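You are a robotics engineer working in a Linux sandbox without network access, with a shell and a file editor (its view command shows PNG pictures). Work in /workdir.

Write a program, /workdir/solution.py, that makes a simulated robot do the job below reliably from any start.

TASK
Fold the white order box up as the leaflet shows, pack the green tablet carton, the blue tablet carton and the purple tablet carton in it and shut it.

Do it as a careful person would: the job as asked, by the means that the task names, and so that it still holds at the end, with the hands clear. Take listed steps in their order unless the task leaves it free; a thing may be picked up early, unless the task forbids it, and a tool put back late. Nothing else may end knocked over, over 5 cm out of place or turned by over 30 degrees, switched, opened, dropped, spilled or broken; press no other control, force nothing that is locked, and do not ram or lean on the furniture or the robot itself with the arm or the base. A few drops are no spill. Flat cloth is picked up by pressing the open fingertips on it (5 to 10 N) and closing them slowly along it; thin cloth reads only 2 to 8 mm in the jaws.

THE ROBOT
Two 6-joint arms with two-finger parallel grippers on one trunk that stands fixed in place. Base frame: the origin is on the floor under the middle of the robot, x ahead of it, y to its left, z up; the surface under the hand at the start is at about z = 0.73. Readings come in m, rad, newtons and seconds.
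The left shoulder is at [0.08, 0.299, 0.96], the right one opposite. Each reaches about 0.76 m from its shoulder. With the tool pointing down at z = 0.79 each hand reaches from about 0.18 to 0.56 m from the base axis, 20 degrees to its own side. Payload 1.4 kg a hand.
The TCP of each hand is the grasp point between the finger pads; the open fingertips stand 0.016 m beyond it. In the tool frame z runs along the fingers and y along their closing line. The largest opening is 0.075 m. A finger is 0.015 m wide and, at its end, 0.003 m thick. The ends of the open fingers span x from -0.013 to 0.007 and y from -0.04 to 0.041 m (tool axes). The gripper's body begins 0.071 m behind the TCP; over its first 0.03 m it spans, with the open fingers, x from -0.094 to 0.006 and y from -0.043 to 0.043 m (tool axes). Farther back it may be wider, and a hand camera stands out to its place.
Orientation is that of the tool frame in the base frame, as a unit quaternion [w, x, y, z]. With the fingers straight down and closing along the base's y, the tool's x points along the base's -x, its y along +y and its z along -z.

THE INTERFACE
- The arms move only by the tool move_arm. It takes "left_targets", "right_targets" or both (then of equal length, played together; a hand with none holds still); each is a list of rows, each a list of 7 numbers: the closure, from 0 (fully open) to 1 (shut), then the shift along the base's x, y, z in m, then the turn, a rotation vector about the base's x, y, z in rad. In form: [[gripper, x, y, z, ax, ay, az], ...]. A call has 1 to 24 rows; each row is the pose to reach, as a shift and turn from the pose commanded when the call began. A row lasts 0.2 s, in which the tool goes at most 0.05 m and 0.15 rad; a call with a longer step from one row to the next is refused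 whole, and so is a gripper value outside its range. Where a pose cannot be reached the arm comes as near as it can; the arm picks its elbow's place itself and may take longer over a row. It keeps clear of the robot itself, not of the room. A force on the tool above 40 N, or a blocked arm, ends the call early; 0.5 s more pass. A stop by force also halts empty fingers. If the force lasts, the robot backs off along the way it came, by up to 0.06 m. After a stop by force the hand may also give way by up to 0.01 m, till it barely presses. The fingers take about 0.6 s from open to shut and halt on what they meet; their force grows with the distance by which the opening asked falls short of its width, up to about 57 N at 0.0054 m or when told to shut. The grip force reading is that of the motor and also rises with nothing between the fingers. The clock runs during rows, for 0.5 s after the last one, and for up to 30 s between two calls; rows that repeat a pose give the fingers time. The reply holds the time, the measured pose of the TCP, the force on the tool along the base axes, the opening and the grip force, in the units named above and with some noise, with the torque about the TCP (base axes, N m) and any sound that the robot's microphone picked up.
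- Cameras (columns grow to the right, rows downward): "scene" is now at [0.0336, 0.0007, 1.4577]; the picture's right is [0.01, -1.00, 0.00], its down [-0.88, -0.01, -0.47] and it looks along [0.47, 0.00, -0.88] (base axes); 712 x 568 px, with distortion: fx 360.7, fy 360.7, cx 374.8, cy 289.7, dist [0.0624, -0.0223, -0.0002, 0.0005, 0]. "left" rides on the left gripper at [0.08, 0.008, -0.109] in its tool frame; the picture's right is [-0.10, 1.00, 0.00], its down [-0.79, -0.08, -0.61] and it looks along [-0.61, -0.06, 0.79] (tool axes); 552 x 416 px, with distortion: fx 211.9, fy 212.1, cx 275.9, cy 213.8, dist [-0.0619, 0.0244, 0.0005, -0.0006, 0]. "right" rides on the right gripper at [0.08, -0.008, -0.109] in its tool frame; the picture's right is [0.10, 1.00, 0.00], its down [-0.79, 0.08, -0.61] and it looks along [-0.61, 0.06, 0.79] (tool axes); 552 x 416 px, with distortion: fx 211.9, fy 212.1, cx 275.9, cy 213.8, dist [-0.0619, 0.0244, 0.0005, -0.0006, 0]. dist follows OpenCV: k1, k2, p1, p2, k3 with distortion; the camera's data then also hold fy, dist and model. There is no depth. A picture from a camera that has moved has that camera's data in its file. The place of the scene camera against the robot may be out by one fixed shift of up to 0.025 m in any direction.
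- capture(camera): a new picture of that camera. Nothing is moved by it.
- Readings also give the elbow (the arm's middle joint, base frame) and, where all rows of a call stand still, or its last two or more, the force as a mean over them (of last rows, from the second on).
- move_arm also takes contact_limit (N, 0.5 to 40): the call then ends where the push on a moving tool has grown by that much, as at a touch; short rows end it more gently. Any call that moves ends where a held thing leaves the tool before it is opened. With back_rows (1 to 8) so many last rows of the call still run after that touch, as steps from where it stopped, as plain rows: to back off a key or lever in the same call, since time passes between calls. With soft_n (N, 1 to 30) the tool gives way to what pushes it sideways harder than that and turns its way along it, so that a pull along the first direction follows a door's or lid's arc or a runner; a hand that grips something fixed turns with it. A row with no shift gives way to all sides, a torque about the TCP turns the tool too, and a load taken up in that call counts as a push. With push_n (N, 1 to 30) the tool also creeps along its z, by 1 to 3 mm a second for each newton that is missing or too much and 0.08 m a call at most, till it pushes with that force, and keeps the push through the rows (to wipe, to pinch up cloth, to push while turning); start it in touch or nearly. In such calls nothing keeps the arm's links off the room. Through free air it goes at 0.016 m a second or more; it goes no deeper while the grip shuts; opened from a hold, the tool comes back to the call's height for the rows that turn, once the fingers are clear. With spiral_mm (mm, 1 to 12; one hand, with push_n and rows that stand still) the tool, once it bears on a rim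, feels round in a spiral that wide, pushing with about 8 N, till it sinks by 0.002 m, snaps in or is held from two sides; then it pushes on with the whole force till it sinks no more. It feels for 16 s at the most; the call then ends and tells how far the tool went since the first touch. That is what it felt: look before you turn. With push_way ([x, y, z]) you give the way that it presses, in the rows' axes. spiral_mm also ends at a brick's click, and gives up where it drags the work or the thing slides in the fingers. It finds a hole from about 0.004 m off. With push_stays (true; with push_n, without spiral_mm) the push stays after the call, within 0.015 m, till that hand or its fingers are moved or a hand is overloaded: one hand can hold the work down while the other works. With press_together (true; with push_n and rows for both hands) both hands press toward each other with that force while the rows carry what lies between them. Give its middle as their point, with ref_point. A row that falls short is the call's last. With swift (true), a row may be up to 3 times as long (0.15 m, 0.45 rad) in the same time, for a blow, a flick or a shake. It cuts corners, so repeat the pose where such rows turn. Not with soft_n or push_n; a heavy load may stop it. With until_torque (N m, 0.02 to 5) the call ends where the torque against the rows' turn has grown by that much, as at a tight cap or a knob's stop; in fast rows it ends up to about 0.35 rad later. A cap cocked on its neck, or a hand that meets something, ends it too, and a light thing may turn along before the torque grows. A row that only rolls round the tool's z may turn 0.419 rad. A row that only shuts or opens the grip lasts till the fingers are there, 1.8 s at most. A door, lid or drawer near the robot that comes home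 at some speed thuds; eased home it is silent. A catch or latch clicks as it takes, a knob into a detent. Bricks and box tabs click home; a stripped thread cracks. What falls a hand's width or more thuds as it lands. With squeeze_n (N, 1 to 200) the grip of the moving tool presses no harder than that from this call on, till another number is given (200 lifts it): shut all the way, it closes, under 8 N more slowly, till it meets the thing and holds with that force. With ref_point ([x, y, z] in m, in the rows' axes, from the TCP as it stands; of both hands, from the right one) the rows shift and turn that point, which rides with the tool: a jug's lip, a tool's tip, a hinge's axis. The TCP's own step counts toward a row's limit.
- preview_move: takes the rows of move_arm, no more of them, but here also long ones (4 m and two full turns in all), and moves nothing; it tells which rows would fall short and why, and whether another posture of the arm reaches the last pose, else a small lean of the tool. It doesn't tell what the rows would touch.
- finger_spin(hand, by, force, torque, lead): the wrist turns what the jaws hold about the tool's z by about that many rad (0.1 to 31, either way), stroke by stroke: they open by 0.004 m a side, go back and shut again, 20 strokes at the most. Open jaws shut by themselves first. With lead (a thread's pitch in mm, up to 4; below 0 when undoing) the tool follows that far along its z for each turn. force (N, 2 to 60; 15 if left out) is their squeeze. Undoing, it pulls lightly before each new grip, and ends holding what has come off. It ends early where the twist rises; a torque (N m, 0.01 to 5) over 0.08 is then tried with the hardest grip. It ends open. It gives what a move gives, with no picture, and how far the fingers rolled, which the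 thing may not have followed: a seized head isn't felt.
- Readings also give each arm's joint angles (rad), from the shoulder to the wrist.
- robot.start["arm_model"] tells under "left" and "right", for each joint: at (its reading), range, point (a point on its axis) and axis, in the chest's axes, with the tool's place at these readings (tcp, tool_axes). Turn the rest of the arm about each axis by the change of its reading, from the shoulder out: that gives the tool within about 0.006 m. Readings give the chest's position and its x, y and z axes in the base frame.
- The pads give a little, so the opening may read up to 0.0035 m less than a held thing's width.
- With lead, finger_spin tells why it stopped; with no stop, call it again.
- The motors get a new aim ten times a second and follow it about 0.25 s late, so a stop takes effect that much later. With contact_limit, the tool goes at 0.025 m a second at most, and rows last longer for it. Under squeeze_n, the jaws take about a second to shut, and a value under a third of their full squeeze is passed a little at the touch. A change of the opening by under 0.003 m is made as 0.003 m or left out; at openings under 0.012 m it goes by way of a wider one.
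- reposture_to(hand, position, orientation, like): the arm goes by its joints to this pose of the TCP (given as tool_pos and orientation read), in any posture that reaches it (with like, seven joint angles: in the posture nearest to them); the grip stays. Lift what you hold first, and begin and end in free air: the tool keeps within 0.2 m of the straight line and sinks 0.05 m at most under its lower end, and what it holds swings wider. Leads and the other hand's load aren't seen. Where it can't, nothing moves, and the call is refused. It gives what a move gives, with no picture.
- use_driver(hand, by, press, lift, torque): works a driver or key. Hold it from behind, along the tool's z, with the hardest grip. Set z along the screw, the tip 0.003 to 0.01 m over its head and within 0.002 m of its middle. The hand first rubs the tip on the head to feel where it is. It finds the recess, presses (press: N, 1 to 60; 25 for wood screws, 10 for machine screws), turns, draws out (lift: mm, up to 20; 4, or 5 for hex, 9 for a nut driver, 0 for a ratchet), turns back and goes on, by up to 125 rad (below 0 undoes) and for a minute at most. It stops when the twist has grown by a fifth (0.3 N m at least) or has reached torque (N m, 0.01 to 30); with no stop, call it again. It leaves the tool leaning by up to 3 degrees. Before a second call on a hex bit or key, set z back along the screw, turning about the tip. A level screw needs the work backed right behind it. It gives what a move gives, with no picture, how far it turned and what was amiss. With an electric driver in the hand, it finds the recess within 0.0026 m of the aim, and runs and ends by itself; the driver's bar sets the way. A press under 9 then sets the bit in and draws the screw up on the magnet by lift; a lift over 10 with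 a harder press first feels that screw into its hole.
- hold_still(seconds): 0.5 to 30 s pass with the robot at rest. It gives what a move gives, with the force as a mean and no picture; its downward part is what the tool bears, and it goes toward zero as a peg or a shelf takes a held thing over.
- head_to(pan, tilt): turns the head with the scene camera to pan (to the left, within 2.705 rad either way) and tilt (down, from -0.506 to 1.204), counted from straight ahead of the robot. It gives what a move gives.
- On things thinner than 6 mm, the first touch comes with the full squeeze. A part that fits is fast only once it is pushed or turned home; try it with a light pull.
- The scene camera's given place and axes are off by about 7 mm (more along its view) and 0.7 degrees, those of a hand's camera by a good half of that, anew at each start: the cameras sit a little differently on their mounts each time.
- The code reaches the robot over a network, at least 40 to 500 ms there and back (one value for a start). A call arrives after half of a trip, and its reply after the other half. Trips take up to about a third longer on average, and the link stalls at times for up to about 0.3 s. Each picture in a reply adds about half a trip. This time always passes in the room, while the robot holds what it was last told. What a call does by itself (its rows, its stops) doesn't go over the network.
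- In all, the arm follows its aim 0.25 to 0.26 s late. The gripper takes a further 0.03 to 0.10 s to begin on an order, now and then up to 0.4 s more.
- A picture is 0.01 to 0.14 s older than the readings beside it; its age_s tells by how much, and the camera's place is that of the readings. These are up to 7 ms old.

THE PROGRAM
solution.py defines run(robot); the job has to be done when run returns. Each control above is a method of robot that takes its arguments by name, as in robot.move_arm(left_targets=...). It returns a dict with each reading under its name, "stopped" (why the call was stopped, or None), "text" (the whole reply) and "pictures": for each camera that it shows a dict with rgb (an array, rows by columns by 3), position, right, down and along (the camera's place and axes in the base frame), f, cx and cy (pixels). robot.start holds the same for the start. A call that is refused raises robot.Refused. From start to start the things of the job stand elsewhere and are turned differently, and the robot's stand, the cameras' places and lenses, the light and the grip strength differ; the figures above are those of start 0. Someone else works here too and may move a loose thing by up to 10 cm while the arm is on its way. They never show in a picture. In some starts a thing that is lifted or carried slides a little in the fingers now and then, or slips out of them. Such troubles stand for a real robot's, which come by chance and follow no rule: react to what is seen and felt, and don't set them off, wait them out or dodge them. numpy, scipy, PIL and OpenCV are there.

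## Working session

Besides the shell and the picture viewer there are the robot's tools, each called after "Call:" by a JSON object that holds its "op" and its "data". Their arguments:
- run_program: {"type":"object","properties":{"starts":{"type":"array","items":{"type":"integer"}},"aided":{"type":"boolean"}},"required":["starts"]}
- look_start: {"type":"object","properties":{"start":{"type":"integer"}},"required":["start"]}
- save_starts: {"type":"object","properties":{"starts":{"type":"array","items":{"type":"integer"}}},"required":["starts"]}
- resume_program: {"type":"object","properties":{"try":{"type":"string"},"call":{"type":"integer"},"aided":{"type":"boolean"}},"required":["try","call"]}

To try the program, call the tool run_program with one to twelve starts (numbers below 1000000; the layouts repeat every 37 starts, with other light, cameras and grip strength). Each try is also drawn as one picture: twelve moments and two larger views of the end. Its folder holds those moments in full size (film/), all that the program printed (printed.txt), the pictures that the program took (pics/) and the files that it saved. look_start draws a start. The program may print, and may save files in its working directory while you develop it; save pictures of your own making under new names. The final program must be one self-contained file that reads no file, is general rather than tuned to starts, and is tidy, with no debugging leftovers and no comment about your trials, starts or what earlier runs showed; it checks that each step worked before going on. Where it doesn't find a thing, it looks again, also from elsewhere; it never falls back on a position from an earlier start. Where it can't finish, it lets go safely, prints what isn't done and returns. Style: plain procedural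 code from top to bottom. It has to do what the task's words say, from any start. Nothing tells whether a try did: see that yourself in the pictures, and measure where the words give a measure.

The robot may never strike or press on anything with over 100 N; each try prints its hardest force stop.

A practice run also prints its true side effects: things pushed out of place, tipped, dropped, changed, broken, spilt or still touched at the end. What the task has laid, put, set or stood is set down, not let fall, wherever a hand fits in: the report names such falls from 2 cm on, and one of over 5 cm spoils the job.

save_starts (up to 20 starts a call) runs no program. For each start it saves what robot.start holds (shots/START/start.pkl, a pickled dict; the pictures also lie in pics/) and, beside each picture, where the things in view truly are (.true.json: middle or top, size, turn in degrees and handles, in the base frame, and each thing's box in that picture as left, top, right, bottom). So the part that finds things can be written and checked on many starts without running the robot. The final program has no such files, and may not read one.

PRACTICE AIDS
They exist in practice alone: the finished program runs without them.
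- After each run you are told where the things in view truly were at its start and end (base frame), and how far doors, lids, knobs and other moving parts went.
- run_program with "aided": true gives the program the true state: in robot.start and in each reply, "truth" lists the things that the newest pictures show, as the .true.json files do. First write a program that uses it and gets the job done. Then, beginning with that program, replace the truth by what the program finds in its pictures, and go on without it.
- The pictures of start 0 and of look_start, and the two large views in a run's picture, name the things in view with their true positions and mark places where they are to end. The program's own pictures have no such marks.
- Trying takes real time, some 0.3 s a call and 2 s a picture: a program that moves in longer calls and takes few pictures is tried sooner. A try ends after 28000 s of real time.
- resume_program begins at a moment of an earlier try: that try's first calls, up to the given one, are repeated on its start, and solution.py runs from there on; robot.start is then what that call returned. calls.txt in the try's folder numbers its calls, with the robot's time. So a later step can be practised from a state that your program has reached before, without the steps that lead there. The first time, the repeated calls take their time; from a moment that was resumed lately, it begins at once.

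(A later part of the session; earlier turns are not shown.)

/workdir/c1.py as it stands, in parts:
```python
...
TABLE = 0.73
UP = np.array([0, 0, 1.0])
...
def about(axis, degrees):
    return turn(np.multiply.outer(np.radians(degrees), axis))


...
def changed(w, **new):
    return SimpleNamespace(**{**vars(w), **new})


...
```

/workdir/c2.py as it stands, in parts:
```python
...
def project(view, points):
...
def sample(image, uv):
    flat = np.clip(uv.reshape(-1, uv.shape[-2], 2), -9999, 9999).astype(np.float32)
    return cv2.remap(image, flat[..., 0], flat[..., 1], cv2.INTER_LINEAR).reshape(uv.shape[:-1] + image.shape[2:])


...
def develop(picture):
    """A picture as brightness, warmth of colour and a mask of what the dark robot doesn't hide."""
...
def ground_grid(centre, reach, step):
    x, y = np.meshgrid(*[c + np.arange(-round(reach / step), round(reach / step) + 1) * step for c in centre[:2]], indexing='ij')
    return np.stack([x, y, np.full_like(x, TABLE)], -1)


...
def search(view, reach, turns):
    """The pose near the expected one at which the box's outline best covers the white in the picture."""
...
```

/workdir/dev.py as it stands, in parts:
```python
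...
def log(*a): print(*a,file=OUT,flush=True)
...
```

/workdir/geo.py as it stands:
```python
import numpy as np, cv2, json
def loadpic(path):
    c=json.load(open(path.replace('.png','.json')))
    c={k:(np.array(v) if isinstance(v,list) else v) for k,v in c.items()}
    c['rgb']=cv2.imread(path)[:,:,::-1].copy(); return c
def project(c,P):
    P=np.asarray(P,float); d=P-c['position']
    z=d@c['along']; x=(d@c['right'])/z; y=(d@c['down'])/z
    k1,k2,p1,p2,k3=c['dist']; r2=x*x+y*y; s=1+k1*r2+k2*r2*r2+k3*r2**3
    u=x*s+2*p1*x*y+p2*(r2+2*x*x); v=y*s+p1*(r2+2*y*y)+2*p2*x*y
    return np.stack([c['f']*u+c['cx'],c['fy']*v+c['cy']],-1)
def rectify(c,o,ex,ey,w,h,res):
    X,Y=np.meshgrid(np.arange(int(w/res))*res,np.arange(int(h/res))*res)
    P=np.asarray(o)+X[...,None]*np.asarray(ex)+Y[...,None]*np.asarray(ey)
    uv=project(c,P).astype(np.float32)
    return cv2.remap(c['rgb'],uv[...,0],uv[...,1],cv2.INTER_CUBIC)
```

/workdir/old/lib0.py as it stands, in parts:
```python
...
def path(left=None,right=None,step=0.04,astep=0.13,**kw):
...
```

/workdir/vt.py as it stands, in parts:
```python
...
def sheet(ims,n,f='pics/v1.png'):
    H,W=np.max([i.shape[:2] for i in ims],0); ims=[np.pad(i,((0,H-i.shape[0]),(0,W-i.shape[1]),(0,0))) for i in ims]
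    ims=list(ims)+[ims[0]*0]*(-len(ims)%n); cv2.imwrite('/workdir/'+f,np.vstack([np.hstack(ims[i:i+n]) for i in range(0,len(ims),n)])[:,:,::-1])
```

```bash
cd /workdir && cat dev.py; echo ------; cat m2.py; echo -----; cat m4.py; echo -----; cat m5.py; echo ----; cat fe.py; echo -----; cat mk.py; echo ----; cat mock.py; echo ----; cat lg.sh l2.sh; echo; cat vt.py; cat an.py
```

```text
import sys, pickle, time, traceback
np.set_printoptions(precision=4,suppress=True,linewidth=200)
OUT=open('log.txt','w'); LOG=[]; TRUTH={}; RESUME=None
#RES
AB=dict(zip(NAMES[1:],'Rs Ls Rfe Lfe Rbe Lbe fw wt iw bw lid Rw Lw fl'.split()))
def log(*a): print(*a,file=OUT,flush=True)
def tr(n): return tr('wall top')+tr('inner wall') if n=='hem' else round(TRUTH[n]['now']) if n in TRUTH else 0
def tangles(): return ' '.join(f'{a}{tr(n)}' for n,a in AB.items() if abs(tr(n))>1)
def note(*a): log('     ',*[f'{x}={tr(x)}' if isinstance(x,str) and (x in AB or x=='hem') else x for x in a])
def snap(): return pickle.dumps({k:(v if k!='mount_score' else {h:np.float16(x-x.max()) for h,x in v.items()}) for k,v in vars(S).items() if k not in('robot','reply')})
def mark(tag=''): LOG.append(dict(what='mark',tag=tag,t=S.reply['t'],call=S.robot.n,snap=snap(),truth=dict(TRUTH))); log('== MARK',tag,'call',S.robot.n,'t',S.reply['t'],S.mean[:3].round(3),tangles())
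class Spy:
    def __init__(s,r): s.r=r; s.start=r.start; s.Refused=r.Refused; s.n=0; s.last=None; s.take(r.start)
    def take(s,r):
        for t in r.get('truth') or []: TRUTH[t['name'].replace('white order box','').strip() or 'box']=t
    def __getattr__(s,name):
        def call(**k):
            r=getattr(s.r,name)(**k); s.n+=1; s.take(r)
            LOG.append(dict(what=name,call=s.n,args=k,tr={n:tr(n) for n in AB},**{a:b for a,b in r.items() if a not in('pictures','truth')}))
            if name=='move_arm':
                extra=[l[:150] for l in r['text'].split('\n') if not l.startswith(('stops so far','stopped','t:','left_','right_','chest','head','left joints','right joints'))]
                msg=((r['stopped'] or '')[:90],extra)
                if (msg[0] or extra) and str(msg)[:50]!=s.last: log('   !!',s.n,r['t'],*msg)
                s.last=str(msg)[:50]
            return r
        return call
_cf=command_for
def command_for(hand,w):
    q=joints_for(hand,w.p,w.R)-joint_error(hand)
    if joint_margin(q)<0 and getattr(Spy,'warned',-99)<S.robot.n-15: Spy.warned=S.robot.n; log('   RANGE',S.robot.n,hand,q.round(2))
    return _cf(hand,w)
_look=look
def look(camera,*a,**k):
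    pre=(S.mean.copy(),S.cov.copy()); v=_look(camera,*a,**k); b=TRUTH.get('box')
    err='' if not b else 'err %s'%np.r_[(S.mean[:2]-b['centre'][:2])*1000,wrap(S.mean[2]-b['yaw'])].round()
    log('  look',S.robot.n,camera[0],'q%.2f'%S.quality,err or S.mean[:3].round(3),' '.join(f'{s}{angle(n):.0f}'+(f'/{tr(n)}' if b and abs(angle(n)-tr(n))>3 else '') for n,s in AB.items() if max(abs(angle(n)),abs(tr(n)))>2))
    LOG.append(dict(what='look',call=S.robot.n,camera=camera,a=a,k=k,pre=pre,post=S.mean.copy(),q=S.quality,view=v and {x:getattr(v,x) for x in('at','R','pivot')},mount=dict(S.mount),truth=dict(TRUTH)))
    return v
def run(robot):
    wake(Spy(robot))
    if RESUME:
        d=pickle.loads(RESUME[0]); d['mount_score']={h:np.float64(x) for h,x in d['mount_score'].items()}; vars(S).update(d); S.robot.n=RESUME[1]; TRUTH.update({**RESUME[2],**TRUTH})
    try: main(RESUME and RESUME[3])
    except Exception: log('Error '+' < '.join(f'{f.name}:{f.lineno}' for f in traceback.extract_tb(sys.exc_info()[2])[::-1])+' '+repr(sys.exc_info()[1])[:200])
    finally: log('END',S.reply['t'],tangles()); pickle.dump(LOG,open('log.pkl','wb'))
_picture=picture
def picture(camera):
    v=_picture(camera); LOG.append(dict(what='picture',call=S.robot.n,camera=camera,view={x:getattr(v,x) for x in('at','R','pivot')},box=S.mean[BOX].copy(),truth=dict(TRUTH),hand=camera!='scene' and pose(camera))); return v
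------
def main(tag):
    if not tag:
        for h in HANDS: rest(h)
        S.reply=S.robot.head_to(pan=0,tilt=1.05)
        expect(slice(0,3),[.4,0,0],[.3,.3,180]); look('scene',reach=.25,turns=range(-180,180,4))
        for h in HANDS: picture(h)
        fold_flap('left','left side',1); rest('left'); fold_flap('right','right side',-1); rest('right'); mark('sides'); tag='sides'
    if tag=='sides':
        slide_box('right','right side',-1,np.array([.36,.01,-97])); rest('right'); S.dwell=1
        slide_box('left','right side',-1,np.array([.37,.08,-180]))
        for which in(1,-1): fold_ear('left',1,which)
        rest('left'); mark('back ears'); tag='back ears'
    if tag=='back ears':
        slide_box('right','right side',1,np.array([.37,-.07,-180]))
        for which in(1,-1): fold_ear('right',-1,which)
        mark('front ears'); tag='front ears'
    if tag=='front ears':
        for n in('left side','right side'): expect(FOLD[n],66,4)
        loosen(.008,2); S.dwell=1; S.lag['right']=np.array([[0, f] for f in (0.004, 0.02, 0.014, 0.018, 0.012, 0.012)])
        slide_box('right','right side',1,np.array([.35,-.10,-180])); expect(FOLD['right side'],82,2)
        fold_flap('right','hem',1); mark('hem'); tag='hem'
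    if tag=='hem':
        slide_box('right','left side',-1,None); expect(FOLD['left side'],82,2)
        slide_box('right','right side',1,np.array([.39,0,-180])); expect(FOLD['right side'],82,2)
        hold_down('right',1,1); mark('held'); tag='held'
    if tag=='held':
        raise_front('left',1); mark('raised'); tag='raised'
    if tag=='raised':
        log(S.lag['left'].T); tuck_front('left',1); lift_off('right',1,1); mark('front')
        rest('right'); rest('left'); look('scene')
-----
def ta(): 
    S.robot.capture(camera='scene'); b=TRUTH['box']; return ' '.join(f'{a}{tr(n)}' for n,a in AB.items() if a in('bw','lid','Rw','Lw','fl','fw')),b['centre'],b['yaw'],b['tilt'],fingertip('right',crease_frame(S.mean[BOX],(0,56.5),(0,1),-1),0).round(),fingertip('left',crease_frame(S.mean[BOX],(0,0),(0,1),-1),0).round()
def main(tag):
    H,W='left','right'; hp=lambda:weigh_path(S.mean[BOX],1,-10,20)
    if tag=='wings':
        FLAPS['lid flap']=FLAPS['lid flap'][:3]+(100,40); S.dwell=0
        fold_flap('right','lid flap',-1); mark('flap'); tag='flap'
    if tag in('flap2','flap'):
        c=np.array([.303+.004,.261+.002,-142+180]); g=lambda c,z,j,x=0,f=1:straddle(crease_frame(c,(x,0),(0,1),f),0,z,0,j)
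        travel(H,g(c,60,OPEN)); go(H,g(c,5,OPEN),free=True); go(H,g(c,5,0),squeeze_n=25); wait(1); note('carton',opening(H))
        go(H,g(c,70,0)); pl=lambda z,j:straddle(crease_frame(S.mean[BOX],(0,2),(1,0),-1),0,z,0,j)
        go(H,pl(70,0)); go(H,pl(10,0),changed(pl(7,0))); go(H,*[pl(7,50)]*2,pl(70,50),squeeze_n=200)
        travel(H,changed(hp()[0],jaws=OPEN)); look(H); note(TRUTH['green tablet carton']); mark('packed'); tag='packed'
    if tag=='packed':
        p=hp()
        go(H,p[0],p[0],p[1],free=True); go(H,*p[2:],step=.005); note(*ta())
        travel(W,wing_pose(S.mean[BOX],1,0,OPEN,50)); look(W); box=S.mean[BOX]
        go(W,wing_pose(box,1,0,30,50),wing_pose(box,1,0,30),free=True)
        go(W,wing_pose(box,1,0,0),squeeze_n=20); wait(1); note('wing',opening(W))
        go(W,*[wing_pose(box,1,f,0,pull=2.5) for f in range(12,73,12)]); note(*ta())
        wait(6)
        go(W,wing_pose(box,1,55,0),wing_pose(box,1,40,0),*[wing_pose(box,1,40,30)]*3,wing_pose(box,1,40,30,50),wing_pose(box,1,40,OPEN,50),squeeze_n=200)
        look(W,{'back wall':(10,70)}); mark('lifted'); tag='lifted'
    b=tr("lid flap") or 50
    if tag=='lifted':
        box=S.mean[BOX]; f=angle('back wall')
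        travel(W,scoop_pose(box,-1,f,0,12,130),.87)
        go(W,scoop_pose(box,-1,f,0,10),free=True)
        go(W,*[scoop_pose(box,-1,f,2 if f<110 else 3) for f in range(50,121,10)]); note(*ta())
        go(W,ridge_pose(box,-1,122,b,2,2,70,14),ridge_pose(box,-1,123,b,2,2,70,14)); note(*ta())
        mark('over'); tag='over'
    if tag=='over':
        box=S.mean[BOX]; p=hp(); q=stop_path(box,1)
        go(H,p[2]); go(H,changed(p[0],p=p[0].p-.007*UP),q[0],q[1],free=True); note('out',*ta())
        go(H,*q[2:],step=.005); note('stop',*ta())
        go(W,ridge_pose(box,-1,135,b,2,1.5,70,16),ridge_pose(box,-1,150,b,2,1,50,20)); note(*ta())
        mark('ready'); tag='ready'
    if tag=='ready':
        box=S.mean[BOX]; q=stop_path(box,1)
        for L,b,f,g,d in((151,75,3,4,21),(152,92,4,6,21),(156,104,5,7,21),(162,104,6,7,19),(169,102,6,7,16)):
            go(W,ridge_pose(box,-1,L,b,f,g,50,d),step=.008); note(L,b,round(opening(W)),*ta())
        mark('in')
        top=lambda f,push,off=0:straddle(lid_frame(box,-1),*on_lid(f,50,off),-18,OPEN,1,against(f,push))
        go(W,changed(ridge_pose(box,-1,171,90,9,0,50,8)),top(174,10)); note(*ta())
        go(H,q[2],q[0]); note('away',*ta())
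        go(W,top(180,12)); note(*ta())
        go(W,top(180,16)); note(*ta()); mark('pressed')
        wait(8)
        go(W,top(180,0)); note(*ta()); go(W,top(180,0,70)); note(*ta()); wait(10); note(*ta())
        rest(H); rest(W); note(*ta())
-----
def finger_pose(hand,point,jaws,facing=1):
    out=(SHOULDER[hand]-point)*[1,1,0]; far=np.linalg.norm(out); out/=far
    lean=np.interp(far+2*(point[2]-TABLE)**2*4,(.40,.55,.68),(0,30,52))
    return waypoint(point,tool_axes(-sind(lean)*out-cosd(lean)*UP,facing*np.cross(UP,out)),jaws)
def main(tag):
    for h in HANDS: travel(h,REST[h],.91)
    S.reply=S.robot.head_to(pan=0,tilt=1.05)
    expect(slice(0,3),[.4,0,0],[.3,.3,180]); look('scene',reach=.25,turns=range(-180,180,4))
    for h in HANDS:
        picture(h)
        travel(h,finger_pose(h,on_box(S.mean[BOX],0,44,90),OPEN,1 if h=='left' else -1),.9); look(h)
        for c in('green','blue','purple'):
            t=TRUTH.get(c+' tablet carton')
            if t and (t['centre'][1]>0)==(h=='left'):
                k=np.array([*t['centre'][:2],t['yaw']])
                ws=[straddle(crease_frame(k,(0,0),(0,1),f),0,65,0,OPEN) for f in(1,-1)]
                m=[min(joint_margin(joints_for(h,w.p,w.R)),(w.p+w.R@[.085,0,0])[0]-.12) for w in ws]
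                w=ws[np.argmax(m)] if max(m)>.08 else finger_pose(h,on_box(k,0,0,65),OPEN,1 if h=='left' else -1)
                travel(h,w,.88); look(h); note(c,round(max(m),2))
        travel(h,REST[h],.9)
    look('scene')
----
import glob
for f in sorted(glob.glob('/workdir/c[0-3].py')): exec(open(f).read())
np.set_printoptions(precision=2,suppress=True,linewidth=200)
O=np.zeros(3)
def placed(path,boxes):
    T=about(UP,boxes[:,2])
    return np.einsum('nij,kj->nki',T,np.array([w.p for w in path]))+(boxes*[1,1,0])[:,None], T[:,None]@np.array([w.R for w in path]), np.array([w.jaws for w in path])
def comfort(hand,path,boxes):
    p,R,j=placed(path,boxes); m=joint_margin(joints_for(hand,p,R)).min(1)
    c,r=spheres(hand,p,R,40); plate=np.maximum(c[...,0]-r-.17,c[...,2]-r-.89).min((1,2))
    return np.minimum(m,.1+plate*5)
def show(fn,xs=np.arange(.30,.53,.03),ys=np.arange(.18,-.19,-.06),yaws=np.arange(-180,180,15)):
    G=np.stack(np.meshgrid(xs,ys,yaws,indexing='ij'),-1); m=fn(G.reshape(-1,3)).reshape(G.shape[:3])
    print('     '+' '.join('%9.2f'%y for y in ys))
    for i in range(len(xs))[::-1]: print('%.2f '%xs[i]+' '.join('%4d:%4.2f'%(yaws[m[i,j].argmax()],m[i,j].max()) if m[i,j].max()>.05 else '    .    ' for j in range(len(ys))))
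-----
import sys,pickle,py_compile,glob
# mk.py main.py [try marktag] -> builds solution.py (dev); with try+tag embeds the state at that mark and prints the call number
s=''.join(open(f).read() for f in sorted(glob.glob('c[0-9].py'))+['dev.py',sys.argv[1]])
if len(sys.argv)>2:
    d=glob.glob('runs/'+sys.argv[2]+'*')[0]; m=[r for r in pickle.load(open(d+'/log.pkl','rb')) if r['what']=='mark' and r['tag']==sys.argv[3]][-1]
    s=s.replace('#RES','RESUME='+repr((m['snap'],m['call'],m['truth'],m['tag']))); print('resume',d,'call',m['call'],'t',m['t'],[l.strip()[:60] for l in open(d+'/calls.txt') if l.split()[0].strip(':.')==str(m['call'])])
open('solution.py','w').write(s); py_compile.compile('solution.py',doraise=True)
----
# dry run of solution.py on a kinematic stand-in (vision replaced by a guess): catches errors, refused rows, unreachable poses
import sys,pickle,json,glob,os,numpy as np
from scipy.spatial.transform import Rotation as Rot
n=sys.argv[1]; st=pickle.load(open(f'shots/{n}/start.pkl','rb')); tr={}
for f in glob.glob(f'shots/{n}/pics/*.true.json'):
    for t in json.load(open(f))['things']: tr[t['name']]=t
st['truth']=list(tr.values())
class Robot:
    class Refused(Exception): pass
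    start=st; r=dict(st); calls=0
    def __init__(s): s.cmd={h:(np.array(st[h+'_tool_pos']),Rot.from_quat(np.roll(st[h+'_orientation'],-1))) for h in('left','right')}; s.first=True
    def move_arm(s,**k):
        S=G['S']; s.r=dict(s.r,stopped=None,text='t:'); s.calls+=1
        for h in('left','right'):
            rows=k.get(h+'_targets')
            if not rows: continue
            A=np.vstack([np.zeros(7),rows]); assert len(rows)<=24 and A[:,0].min()>=0 and A[:,0].max()<=1 and np.isfinite(A).all()
            assert np.linalg.norm(np.diff(A[:,1:4],axis=0),axis=1).max()<=.05,'long step'
            assert (Rot.from_rotvec(A[1:,4:])*Rot.from_rotvec(A[:-1,4:]).inv()).magnitude().max()<=.15,'long turn'
            q=S.last_q[h]; p,R=G['pose_for'](h,q)[:2]
            if G['joint_margin'](q)<0.03: G['log']('MOCK out of range',h,q.round(2))
            s.r[h+'_tool_pos']=list(p); s.r[h+'_orientation']=list(np.roll(Rot.from_matrix(R).as_quat(),1)); s.r[h+'_grip_width']=.075*(1-A[-1,0]); s.r[h+'_grasp_force']=10; n=len(rows)
        s.r['t']=round(s.r['t']+n*.2+.7,1); return s.r
    def capture(s,camera): return dict(pictures=st['pictures'])
    def hold_still(s,seconds): return s.r
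    def head_to(s,**k): return s.r
def fake(camera,unsure=None,reach=.03,turns=None):
    S=G['S']; S.quality=1
    if reach>.2: b=tr['white order box']; S.mean[:3]=[*b['centre'][:2],b['yaw']]
    for name,(lo,hi) in (unsure or {}).items():
        d=G['fold_direction'](name); now=S.mean[:17]@(d>0); S.mean[:17]+=d*(min(now+(18 if now<15 and hi>100 and 'ear' not in name else 70),hi,90)-now)
    return None if 0 else G['SimpleNamespace'](at=0,R=0,pivot=0)
os.makedirs('/tmp/mock',exist_ok=True); os.chdir('/tmp/mock'); G={}; exec(compile(open('/workdir/solution.py').read(),'solution.py','exec'),G); G['_look']=fake; G['picture']=lambda c:None
if G['RESUME']: G['RESUME']=(G['RESUME'][0],0,{},G['RESUME'][3])
R=Robot(); G['run'](R); t=open('log.txt').read(); print(t[-900:] if 'Error' in t else 'mock ok',t.count('MOCK'),'warnings',R.calls,'calls',round(R.r['t']),'s')
print('\n'.join([l[:100] for l in t.split('\n') if 'MOCK' in l or 'MARK' in l][:14]))
----
#!/bin/bash
# lg.sh runprefix [maxchars] [exclude regex]
for d in runs/$1*; do echo "## $d"; grep -Ev "${3:-down}" $d/log.txt | cut -c1-130 | sed 's/ side//; s/^ *//; s/stopped in row//; s/the force on the tool passed its limit.*/FORCE/; s/; the comman.*//; s/  */ /g' | tr '\n' '|' | tail -c ${2:-3000}; echo; done
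#!/bin/bash
./lg.sh "$@" | sed 's/Rs[89][0-9/]* Ls[89][0-9/]* //g; s/Rfe[0-9/]* Lfe[0-9/]* //g; s/Rw[89]. Lw[89]. //g; s/fw89 //g; s/Rbe[0-9/]* Lbe[0-9/]* //g' | tr '|' '\n'

import numpy as np, cv2, pickle, json, glob, os, sys, time
np.set_printoptions(precision=4,suppress=True,linewidth=200)
for _f in sorted(glob.glob('/workdir/c[0-9].py')): exec(compile(open(_f).read(),_f,'exec'))
import geo
def truthb(T):
    b=T['box']; return np.array([*b['centre'][:2],b['yaw']]+[T[n]['now'] if n in T else 0 for n in NAMES[1:]])
def draw(v,b,up=1):
    im=cv2.resize(np.uint8(np.clip(v.rgb-6,0,255)),None,fx=up,fy=up,interpolation=cv2.INTER_CUBIC); e=contour(v,b); w,m=agreement(v,b)
    for i in np.flatnonzero(w>0):
        cv2.circle(im,tuple(((e.uv[i]+.5)*up*16-8).astype(int).tolist()),14,(0,160,0) if m[i]>.5 else (255,0,0),-1,cv2.LINE_AA,4)
    return im
def sheet(ims,n,f='pics/v1.png'):
    H,W=np.max([i.shape[:2] for i in ims],0); ims=[np.pad(i,((0,H-i.shape[0]),(0,W-i.shape[1]),(0,0))) for i in ims]
    ims=list(ims)+[ims[0]*0]*(-len(ims)%n); cv2.imwrite('/workdir/'+f,np.vstack([np.hstack(ims[i:i+n]) for i in range(0,len(ims),n)])[:,:,::-1])
import pickle,numpy as np,sys
exec(open('c1.py').read())
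np.set_printoptions(precision=1,suppress=True,linewidth=200)
d,h,a,b=sys.argv[1],sys.argv[2],int(sys.argv[3]),int(sys.argv[4])
L=pickle.load(open(f'runs/{d}/log.pkl','rb'))
for r in L:
    if r['what']=='move_arm' and a<=r['call']<=b: print(r['call'],np.array(r[h+'_tool_pos'])*1000,'F',np.array(r[h+'_contact_force']),'T',np.array(r[h+'_ft_torque'])*100,round(r[h+'_grip_width']*1000),r[h+'_grasp_force'],[r['tr'][k] for k in sys.argv[5].split(',')])
```

```bash
cd /workdir && ./lg.sh 058; ls runs/058_start39 runs/058_start39/pics; cat shots/0/pics/000_scene.true.json | head -c 3000
```

```text
## runs/058_start39
look 5 s q0.83 err [ 6. -7. -0.] |look 10 l q0.94 err [ 8. 2. -0.] |look 13 l q0.79 err [ 6. 4. -0.] |green 0.22|look 16 l q0.79 err [ 7. 5. -1.] |blue -0.01|look 23 r q0.91 err [ 6. 3. -1.] |look 27 r q0.82 err [ 8. 1. -0.] |purple 0.3|look 31 s q0.83 err [ 8. 1. -0.] |END 65.7 |
## runs/058_start45
look 5 s q0.69 err [ 7. 12. -0.] |look 11 l q0.86 err [ 3. -5. -0.] |look 15 l q0.66 err [ 1. 1. -0.] |green 0.23|look 21 r q0.91 err [ 6. -3. -0.] |look 25 r q0.81 err [20. 6. 1.] |blue 0.19|!! 28 63.0 ["right hand out of reach, approached as far as the arm can: row 4 (row 4: the arm would meet the robot's body; sho|look 30 r q0.00 err [20. 6. 1.] |purple -0.09|look 34 s q0.69 err [20. 5. 1.] |END 72.9 |
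## runs/058_start46
look 5 s q0.85 err [-16. -2. 0.] |look 10 l q0.89 err [-11. -12. 0.] |look 13 l q0.47 err [-11. -12. 0.] |green -0.01|look 16 l q0.89 err [-14. -3. -0.] |blue -0.01|look 22 r q0.91 err [-8. 1. 0.] |look 25 r q0.00 err [-8. 1. 0.] |purple 0.28|look 28 s q0.84 err [-8. 1. 0.] |END 49.1 |
## runs/058_start47
look 5 s q0.85 err [-4. 4. 1.] |look 10 l q0.90 err [-5. -3. 1.] |look 14 l q0.84 err [-2. 2. 1.] |green 0.26|look 18 l q0.86 err [-2. 0. 1.] |blue 0.05|look 24 r q0.89 err [-1. 1. 1.] |look 27 r q0.87 err [-2. -1. 1.] |purple 0.15|look 30 s q0.85 err [-2. -1. 1.] |END 66.5 |
## runs/058_start48
look 5 s q0.90 err [ -4. -16. 0.] |look 10 l q0.92 err [-5. -6. 0.] |look 13 l q0.91 err [-8. -1. -0.] |green 0.18|look 16 l q0.90 err [-12. -1. -0.] |blue 0.22|look 24 r q0.82 err [-9. 3. 0.] |look 28 r q0.79 err [-8. 4. 0.] |purple 0.25|look 32 s q0.90 err [-8. 4. 0.] |END 64.7 |
## runs/058_start57
look 5 s q0.76 err [-22. 14. -1.] |look 10 l q0.85 err [-1. 3. -1.] |look 13 l q0.74 err [-5. 6. -1.] |green 0.24|look 17 l q0.03 err [-5. 6. -1.] |blue -0.01|look 24 r q0.90 err [-3. 8. -1.] |look 28 r q0.83 err [-4. 5. -0.] |purple 0.26|look 32 s q0.77 err [-4. 5. -0.] |END 63.9 |
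## runs/058_start60
look 5 s q0.85 err [-14. -5. 1.] |look 11 l q0.89 err [-0. -2. 0.] |look 14 l q0.83 err [-4. 3. 0.] |green 0.2|look 20 r q0.88 err [-7. 3. 0.] |look 23 r q0.78 err [-6. 2. 1.] |blue -0.01|look 26 r q0.86 err [-14. -3. -0.] |purple 0.2|look 29 s q0.83 err [-14. -3. -0.] |END 49.2 |
## runs/058_start65
look 5 s q0.87 err [-10. -8. -0.] |look 10 l q0.87 err [-1. -5. -0.] |look 13 l q0.86 err [-5. -1. -0.] |green 0.09|look 16 l q0.34 err [-5. -1. -0.] |blue -0.01|look 22 r q0.93 err [-2. -1. -0.] |look 25 r q0.84 err [-2. -1. 0.] |purple 0.22|look 28 s q0.88 err [-2. -1. -0.] |END 49.8 |
runs/058_start39:
calls.txt
film
film.png
log.pkl
log.txt
pics
printed.txt
solution.py

runs/058_start39/pics:
000_left.json
000_left.png
000_right.json
000_right.png
000_scene.json
000_scene.png
006_scene.json
006_scene.png
008_left.json
008_left.png
012_left.json
012_left.png
016_left.json
016_left.png
020_left.json
020_left.png
024_right.json
024_right.png
029_right.json
029_right.png
034_right.json
034_right.png
039_scene.json
039_scene.png
{"time_s": 0.0, "things": [{"name": "white order box", "centre": [0.434, 0.044, 0.731], "size": [0.173, 0.113, 0.003], "yaw": 101.0, "tilt": 0, "foot_top_z": [0.73, 0.733], "box": [317, 263, 391, 319]}, {"name": "green tablet carton", "centre": [0.507, 0.284, 0.738], "size": [0.072, 0.04, 0.017], "yaw": -150.0, "tilt": 0, "foot_top_z": [0.73, 0.747], "box": [240, 244, 269, 277]}, {"name": "white order box inside", "top": [0.433, 0.044, 0.733], "size": [0.146, 0.076], "yaw": 101.0}, {"name": "blue tablet carton", "centre": [0.34, 0.274, 0.738], "size": [0.072, 0.04, 0.017], "yaw": 31.0, "tilt": 0, "foot_top_z": [0.73, 0.747], "box": [229, 309, 263, 348]}, {"name": "purple tablet carton", "centre": [0.34, -0.217, 0.738], "size": [0.072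, 0.04, 0.017], "yaw": -18.0, "tilt": 0, "foot_top_z": [0.73, 0.747], "box": [470, 310, 496, 349]}, {"name": "white order box right side", "centre": [0.414, 0.149, 0.731], "moves": "turns", "axis": [0.98, 0.19, 0.0], "pivot": [0.418, 0.129, 0.731], "now": 0.0, "shut_open": [90.0, 0.0], "box": [298, 276, 322, 322]}, {"name": "white order box right back ear", "centre": [0.339, 0.134, 0.731], "handles": [[0.323, 0.127, 0.731]], "moves": "turns", "axis": [-0.19, 0.98, 0.0], "pivot": [0.361, 0.139, 0.731], "now": 0.0, "shut_open": [90.0, 0.0], "box": [304, 318, 323, 342]}, {"name": "white order box right front ear", "centre": [0.491, 0.164, 0.731], "handles": [[0.511, 0.164, 0.731]], "moves": "turns", "axis": [0.19, -0.98, 0.0], "pivot": [0.466, 0.16, 0.731], "now": -0.0, "shut_open": [90.0, 0.0], "box": [298, 257, 315, 279]}, {"name": "white order box left lid wing", "centre": [0.304, -0.08, 0.731], "handles": [[0.297, -0.092, 0.731]], "moves": "turns", "axis": [-0.98, -0.19, 0.0], "pivot": [0.304, -0.065, 0.731], "now": 0.0, "shut_open": [90.0, 0.0], "box": [404, 327, 429, 368]}, {"name": "white order box lid flap", "centre": [0.222, 0.002, 0.731], "handles": [[0.213, 0.001, 0.731]], "moves": "turns", "axis": [-0.19, 0.98, 0.0], "pivot": [0.238, 0.005, 0.731], "now": 0.0, "shut_open": [90.0, 0.0], "box": [336, 371, 414, 402]}, {"name": "white order box lid", "centre": [0.288, 0.015, 0.731], "moves": "turns", "axis": [-0.19, 0.98, 0.0], "pivot": [0.339, 0.025, 0.731], "now": -0.0, "shut_open": [90.0, 0.0], "box": [326, 323, 416, 387]}, {"name": "white order box right lid wing", "centre": [0.267, 0.11, 0.731], "handles": [[0.256, 0.118, 0.731]], "moves": "turns", "axis": [0.98, 0.19, 0.0], "pivot": [0.272, 0.096, 0.731], "now": 0.0, "shut_open": [90.0, 0.0], "box": [313, 340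, 333, 384]}, {"name": "white order box left back ear", "centre": [0.38, -0.076, 0.731], "handles": [[0.361, -0.071, 0.731]], "moves": "turns", "axis": [-0.19, 0.98, 0.0], "pivot": [0.403, -0.072, 0.731], "now": 0.0, "shut_open": [90.0, 0.0], "box": [403, 302, 422, 325]}, {"name": "white order box back wall", "centre": [0.359, 0.029, 0.731], "moves": "turns", "axis": [-0.19, 0.98, 0.0], "pivot": [0.379, 0.033, 0.731], "now": -0.0, "shut_open": [90.0, 0.
```

```bash
cd /workdir && cat > t7.py <<'E'
import cv2,glob,numpy as np
from vt import sheet
ims=[cv2.imread(sorted(glob.glob(d+'/pics/*_scene.png'))[-1])[:,:,::-1] for d in sorted(glob.glob('runs/058*'))]
sheet([i[60:520,40:700] for i in ims],3)
E
python3 t7.py
```

```text
(no output)
```

View /workdir/pics/v1.png

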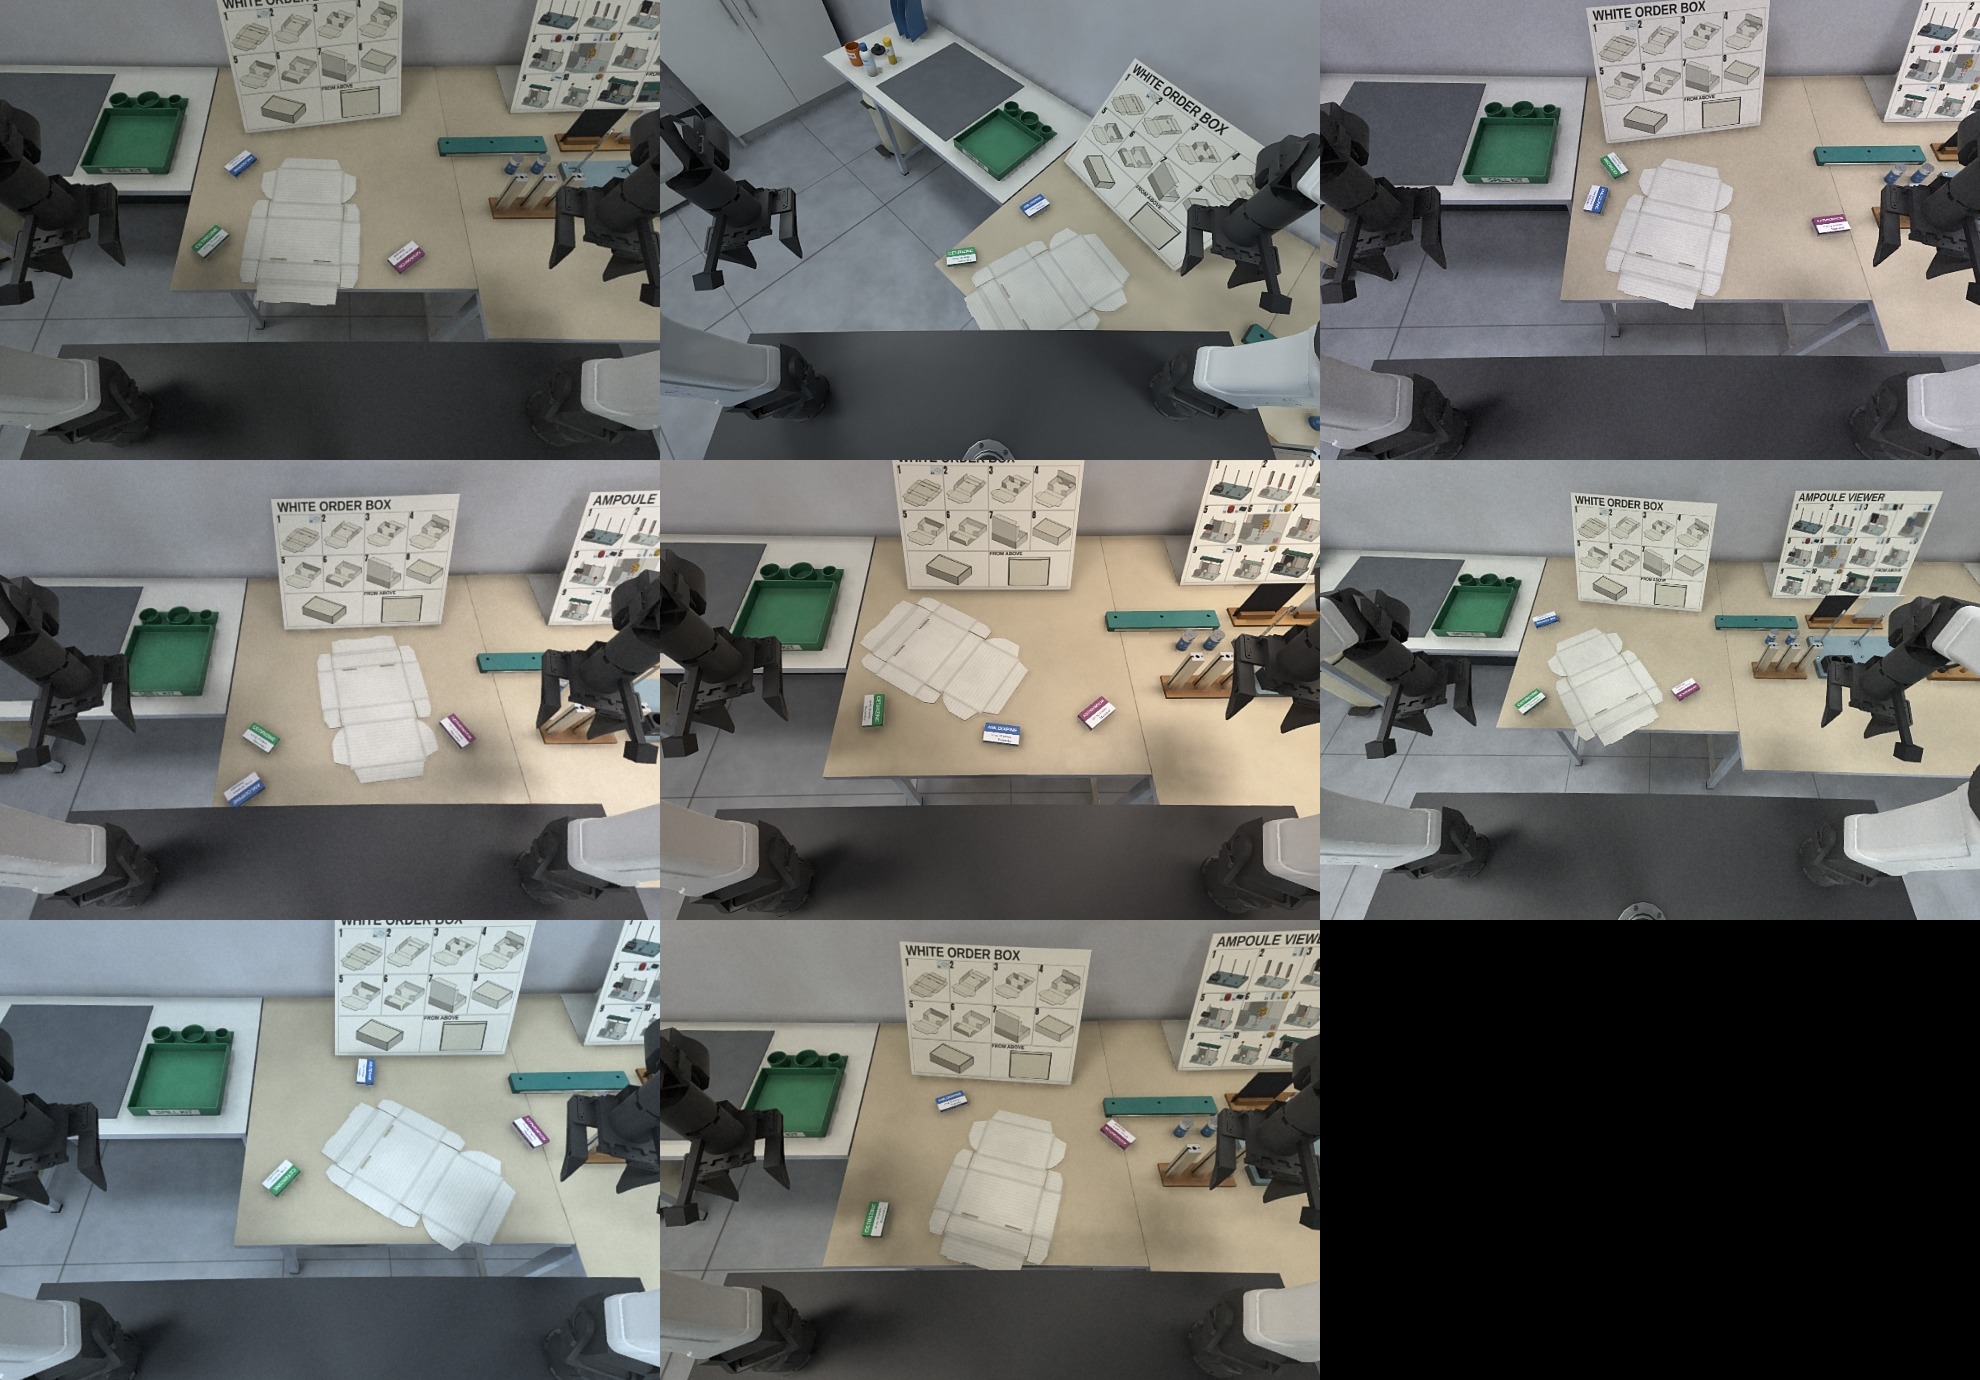

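```bash
cd /workdir
cat > t7.py <<'E'
from vt import *
def pics(pat='runs/058*'):
    for d in sorted(glob.glob(pat)):
        L=[r for r in pickle.load(open(d+'/log.pkl','rb')) if r['what']=='picture']
        fs=[f for f in sorted(glob.glob(d+'/pics/*.png')) if not os.path.basename(f).startswith('000')]
        k=0
        for r in L:
            while r['camera'] not in fs[k]: k+=1
            j=json.load(open(fs[k][:-3]+'json')); yield d,fs[k],j,r; k+=1
if __name__=='__main__':
    ims=[]
    for d,f,j,r in pics():
        if not ims: print(j)
        if r['camera']!='scene' and r['hand'][0][2]<.83: ims.append(cv2.imread(f)[60:400,80:480,::-1])
    sheet(ims[:15],5)
E
python3 t7.py; cat geo.py | head -20; ls runs/058_start45/pics/*.png | xargs -n1 basename | tr '\n' ' '
```

```text
{'position': [0.037, -0.0001, 1.4606], 'right': [-0.0003, -1.0, 0.0], 'down': [-0.8671, 0.0003, -0.4981], 'along': [0.4981, -0.0002, -0.8671], 'f': 365.4, 'cx': 374.8, 'cy': 289.7, 'fy': 365.4, 'dist': [0.0624, -0.0223, -0.0002, 0.0005, 0], 'model': 'radial', 'age_s': 0.068}
{'position': [0.1898, 0.3663, 1.0338], 'right': [-0.1595, 0.9872, 0.011], 'down': [0.7764, 0.1185, 0.619], 'along': [0.6098, 0.1072, -0.7853], 'f': 211.9, 'cx': 275.9, 'cy': 213.8, 'fy': 212.1, 'dist': [-0.0619, 0.0244, 0.0005, -0.0006, 0], 'model': 'radial', 'age_s': 0.082}
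{'position': [0.3647, 0.0305, 0.9248], 'right': [-0.7395, 0.538, -0.4045], 'down': [0.2415, 0.773, 0.5867], 'along': [0.6284, 0.3361, -0.7015], 'f': 211.9, 'cx': 275.9, 'cy': 213.8, 'fy': 212.1, 'dist': [-0.0619, 0.0244, 0.0005, -0.0006, 0], 'model': 'radial', 'age_s': 0.068}
import numpy as np, cv2, json
def loadpic(path):
    c=json.load(open(path.replace('.png','.json')))
    c={k:(np.array(v) if isinstance(v,list) else v) for k,v in c.items()}
    c['rgb']=cv2.imread(path)[:,:,::-1].copy(); return c
def project(c,P):
    P=np.asarray(P,float); d=P-c['position']
    z=d@c['along']; x=(d@c['right'])/z; y=(d@c['down'])/z
    k1,k2,p1,p2,k3=c['dist']; r2=x*x+y*y; s=1+k1*r2+k2*r2*r2+k3*r2**3
    u=x*s+2*p1*x*y+p2*(r2+2*x*x); v=y*s+p1*(r2+2*y*y)+2*p2*x*y
    return np.stack([c['f']*u+c['cx'],c['fy']*v+c['cy']],-1)
def rectify(c,o,ex,ey,w,h,res):
    X,Y=np.meshgrid(np.arange(int(w/res))*res,np.arange(int(h/res))*res)
    P=np.asarray(o)+X[...,None]*np.asarray(ex)+Y[...,None]*np.asarray(ey)
    uv=project(c,P).astype(np.float32)
    return cv2.remap(c['rgb'],uv[...,0],uv[...,1],cv2.INTER_CUBIC)
000_left.png 000_right.png 000_scene.png 006_scene.png 008_left.png 013_left.png 018_left.png 022_right.png 026_right.png 031_right.png 038_right.png 043_scene.png 
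```

View /workdir/pics/v1.png

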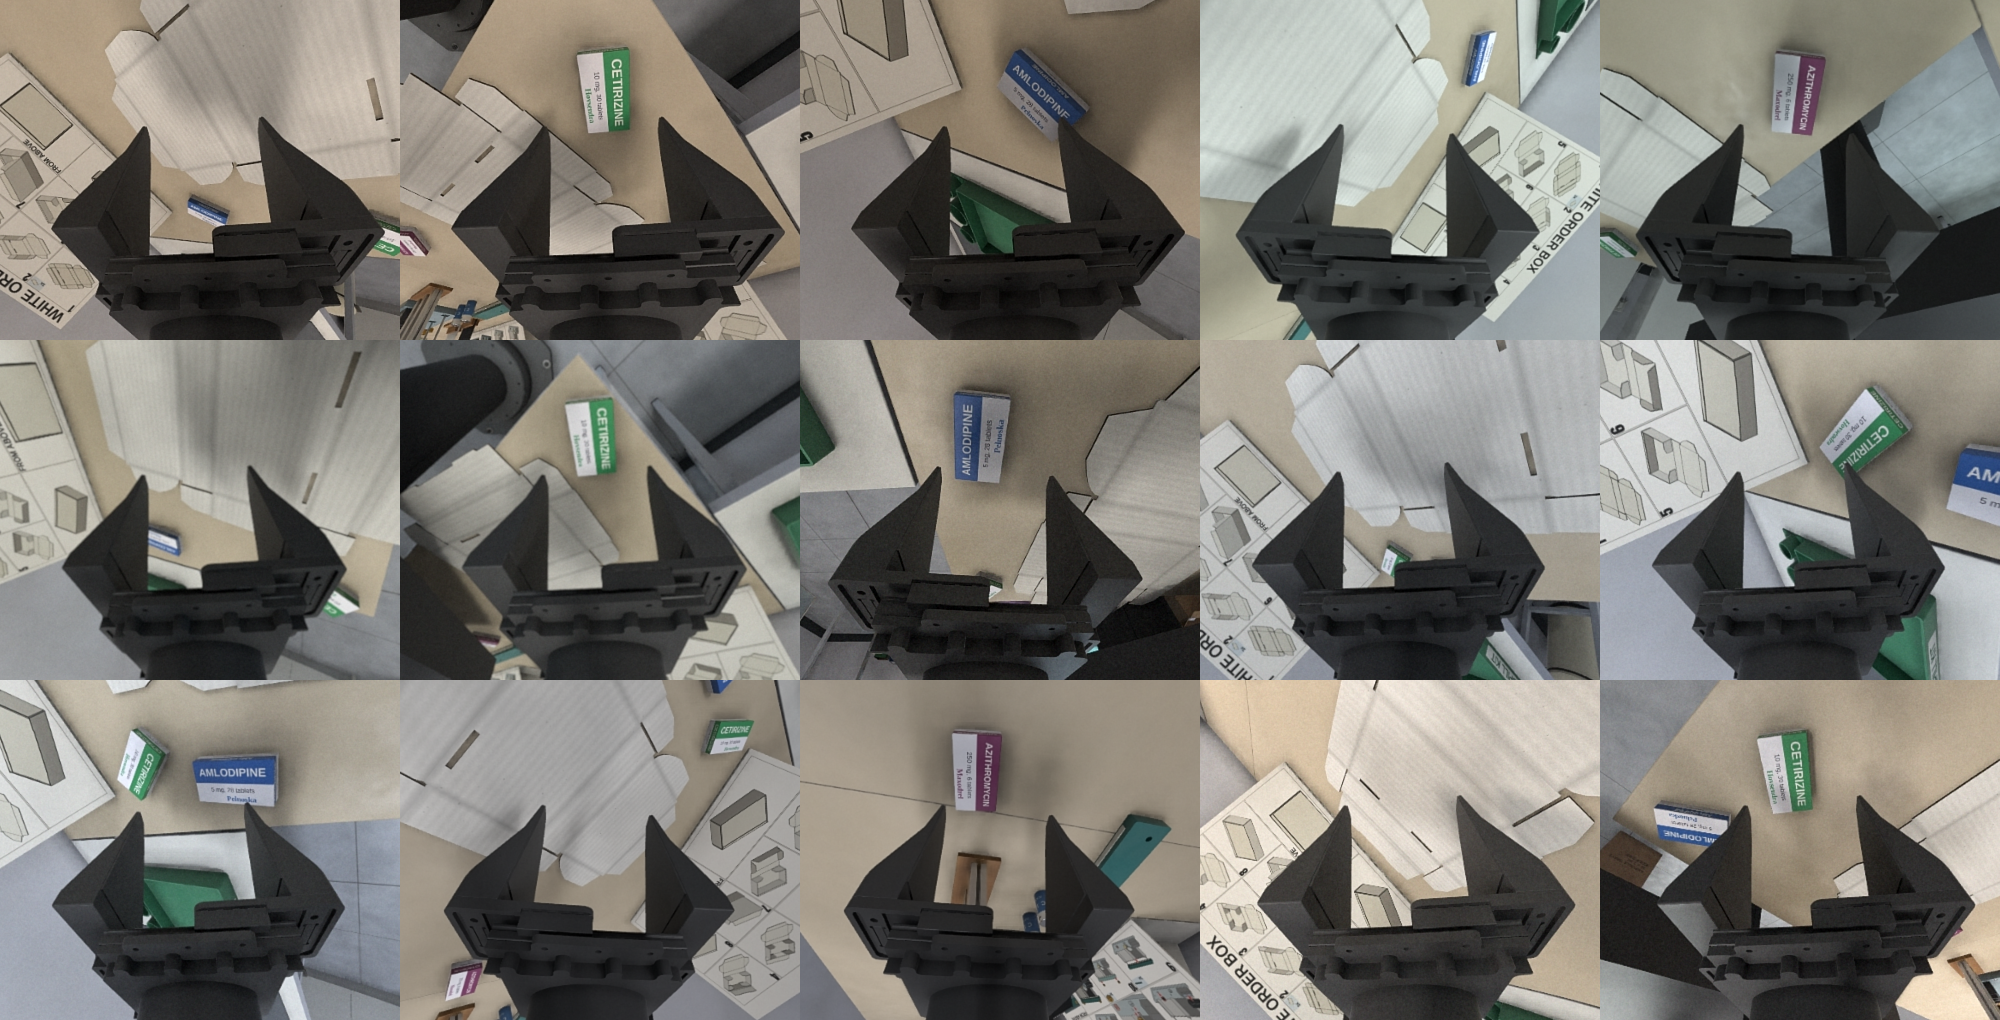

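```bash
cd /workdir && cat > t8.py <<'E'
from t7 import *
def load(f):
    c=geo.loadpic(f); return develop(c)
for col in('green','blue','purple'):
    A=[]
    for n in range(37):
        for cam in('scene','left','right'):
            f=f'shots/{n}/pics/000_{cam}.png'; v=load(f)
            for t in json.load(open(f[:-3]+'true.json'))['things']:
                if t['name'].startswith(col):
                    l,tp,r,b=t['box']; p=np.log(v.rgb[max(tp,0):b,max(l,0):r].reshape(-1,3)); ch=p-p.mean(1,keepdims=True)
                    if len(p)<200: continue
                    m=np.linalg.norm(ch,axis=1); k=m>np.percentile(m,90); A.append(ch[k].mean(0))
    A=np.array(A); m=np.linalg.norm(A,axis=1); A=A[m>.35]; d=A.mean(0); d/=np.linalg.norm(d); print(col,len(A),len(m),d,np.percentile(m,[5,25,50,95]),np.percentile(A@d/np.linalg.norm(A,axis=1),[0,5,25,50]))
d,f,j,r=[x for x in pics() if x[3]['camera']!='scene' and x[3]['hand'][0][2]<.83][1]
v=changed(load(f),**r['view']); t=r['truth']['green tablet carton']; print(t)
ims=[]
for d,f,j,r in pics():
    if r['camera']!='scene' and r['hand'][0][2]<.8:
        v=changed(load(f),**r['view']); t=min([r['truth'][c+' tablet carton'] for c in('green','blue','purple') if c+' tablet carton' in r['truth']],key=lambda t:np.linalg.norm(t['centre']-r['hand'][0]))
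        g=(ground_grid([0,0],.06,.0005)-TABLE*UP)@about(UP,t['yaw']).T+[*t['centre'][:2],.747]; ims.append(np.uint8(np.clip(sample(v.rgb,project(v,g)),0,255)))
sheet(ims[:16],8)
E
python3 t8.py
```

```text
Traceback (most recent call last):
  File "/workdir/t8.py", line 11, in <module>
    l,tp,r,b=t['box']; p=np.log(v.rgb[max(tp,0):b,max(l,0):r].reshape(-1,3)); ch=p-p.mean(1,keepdims=True)
             ~^^^^^^^
KeyError: 'box'
```

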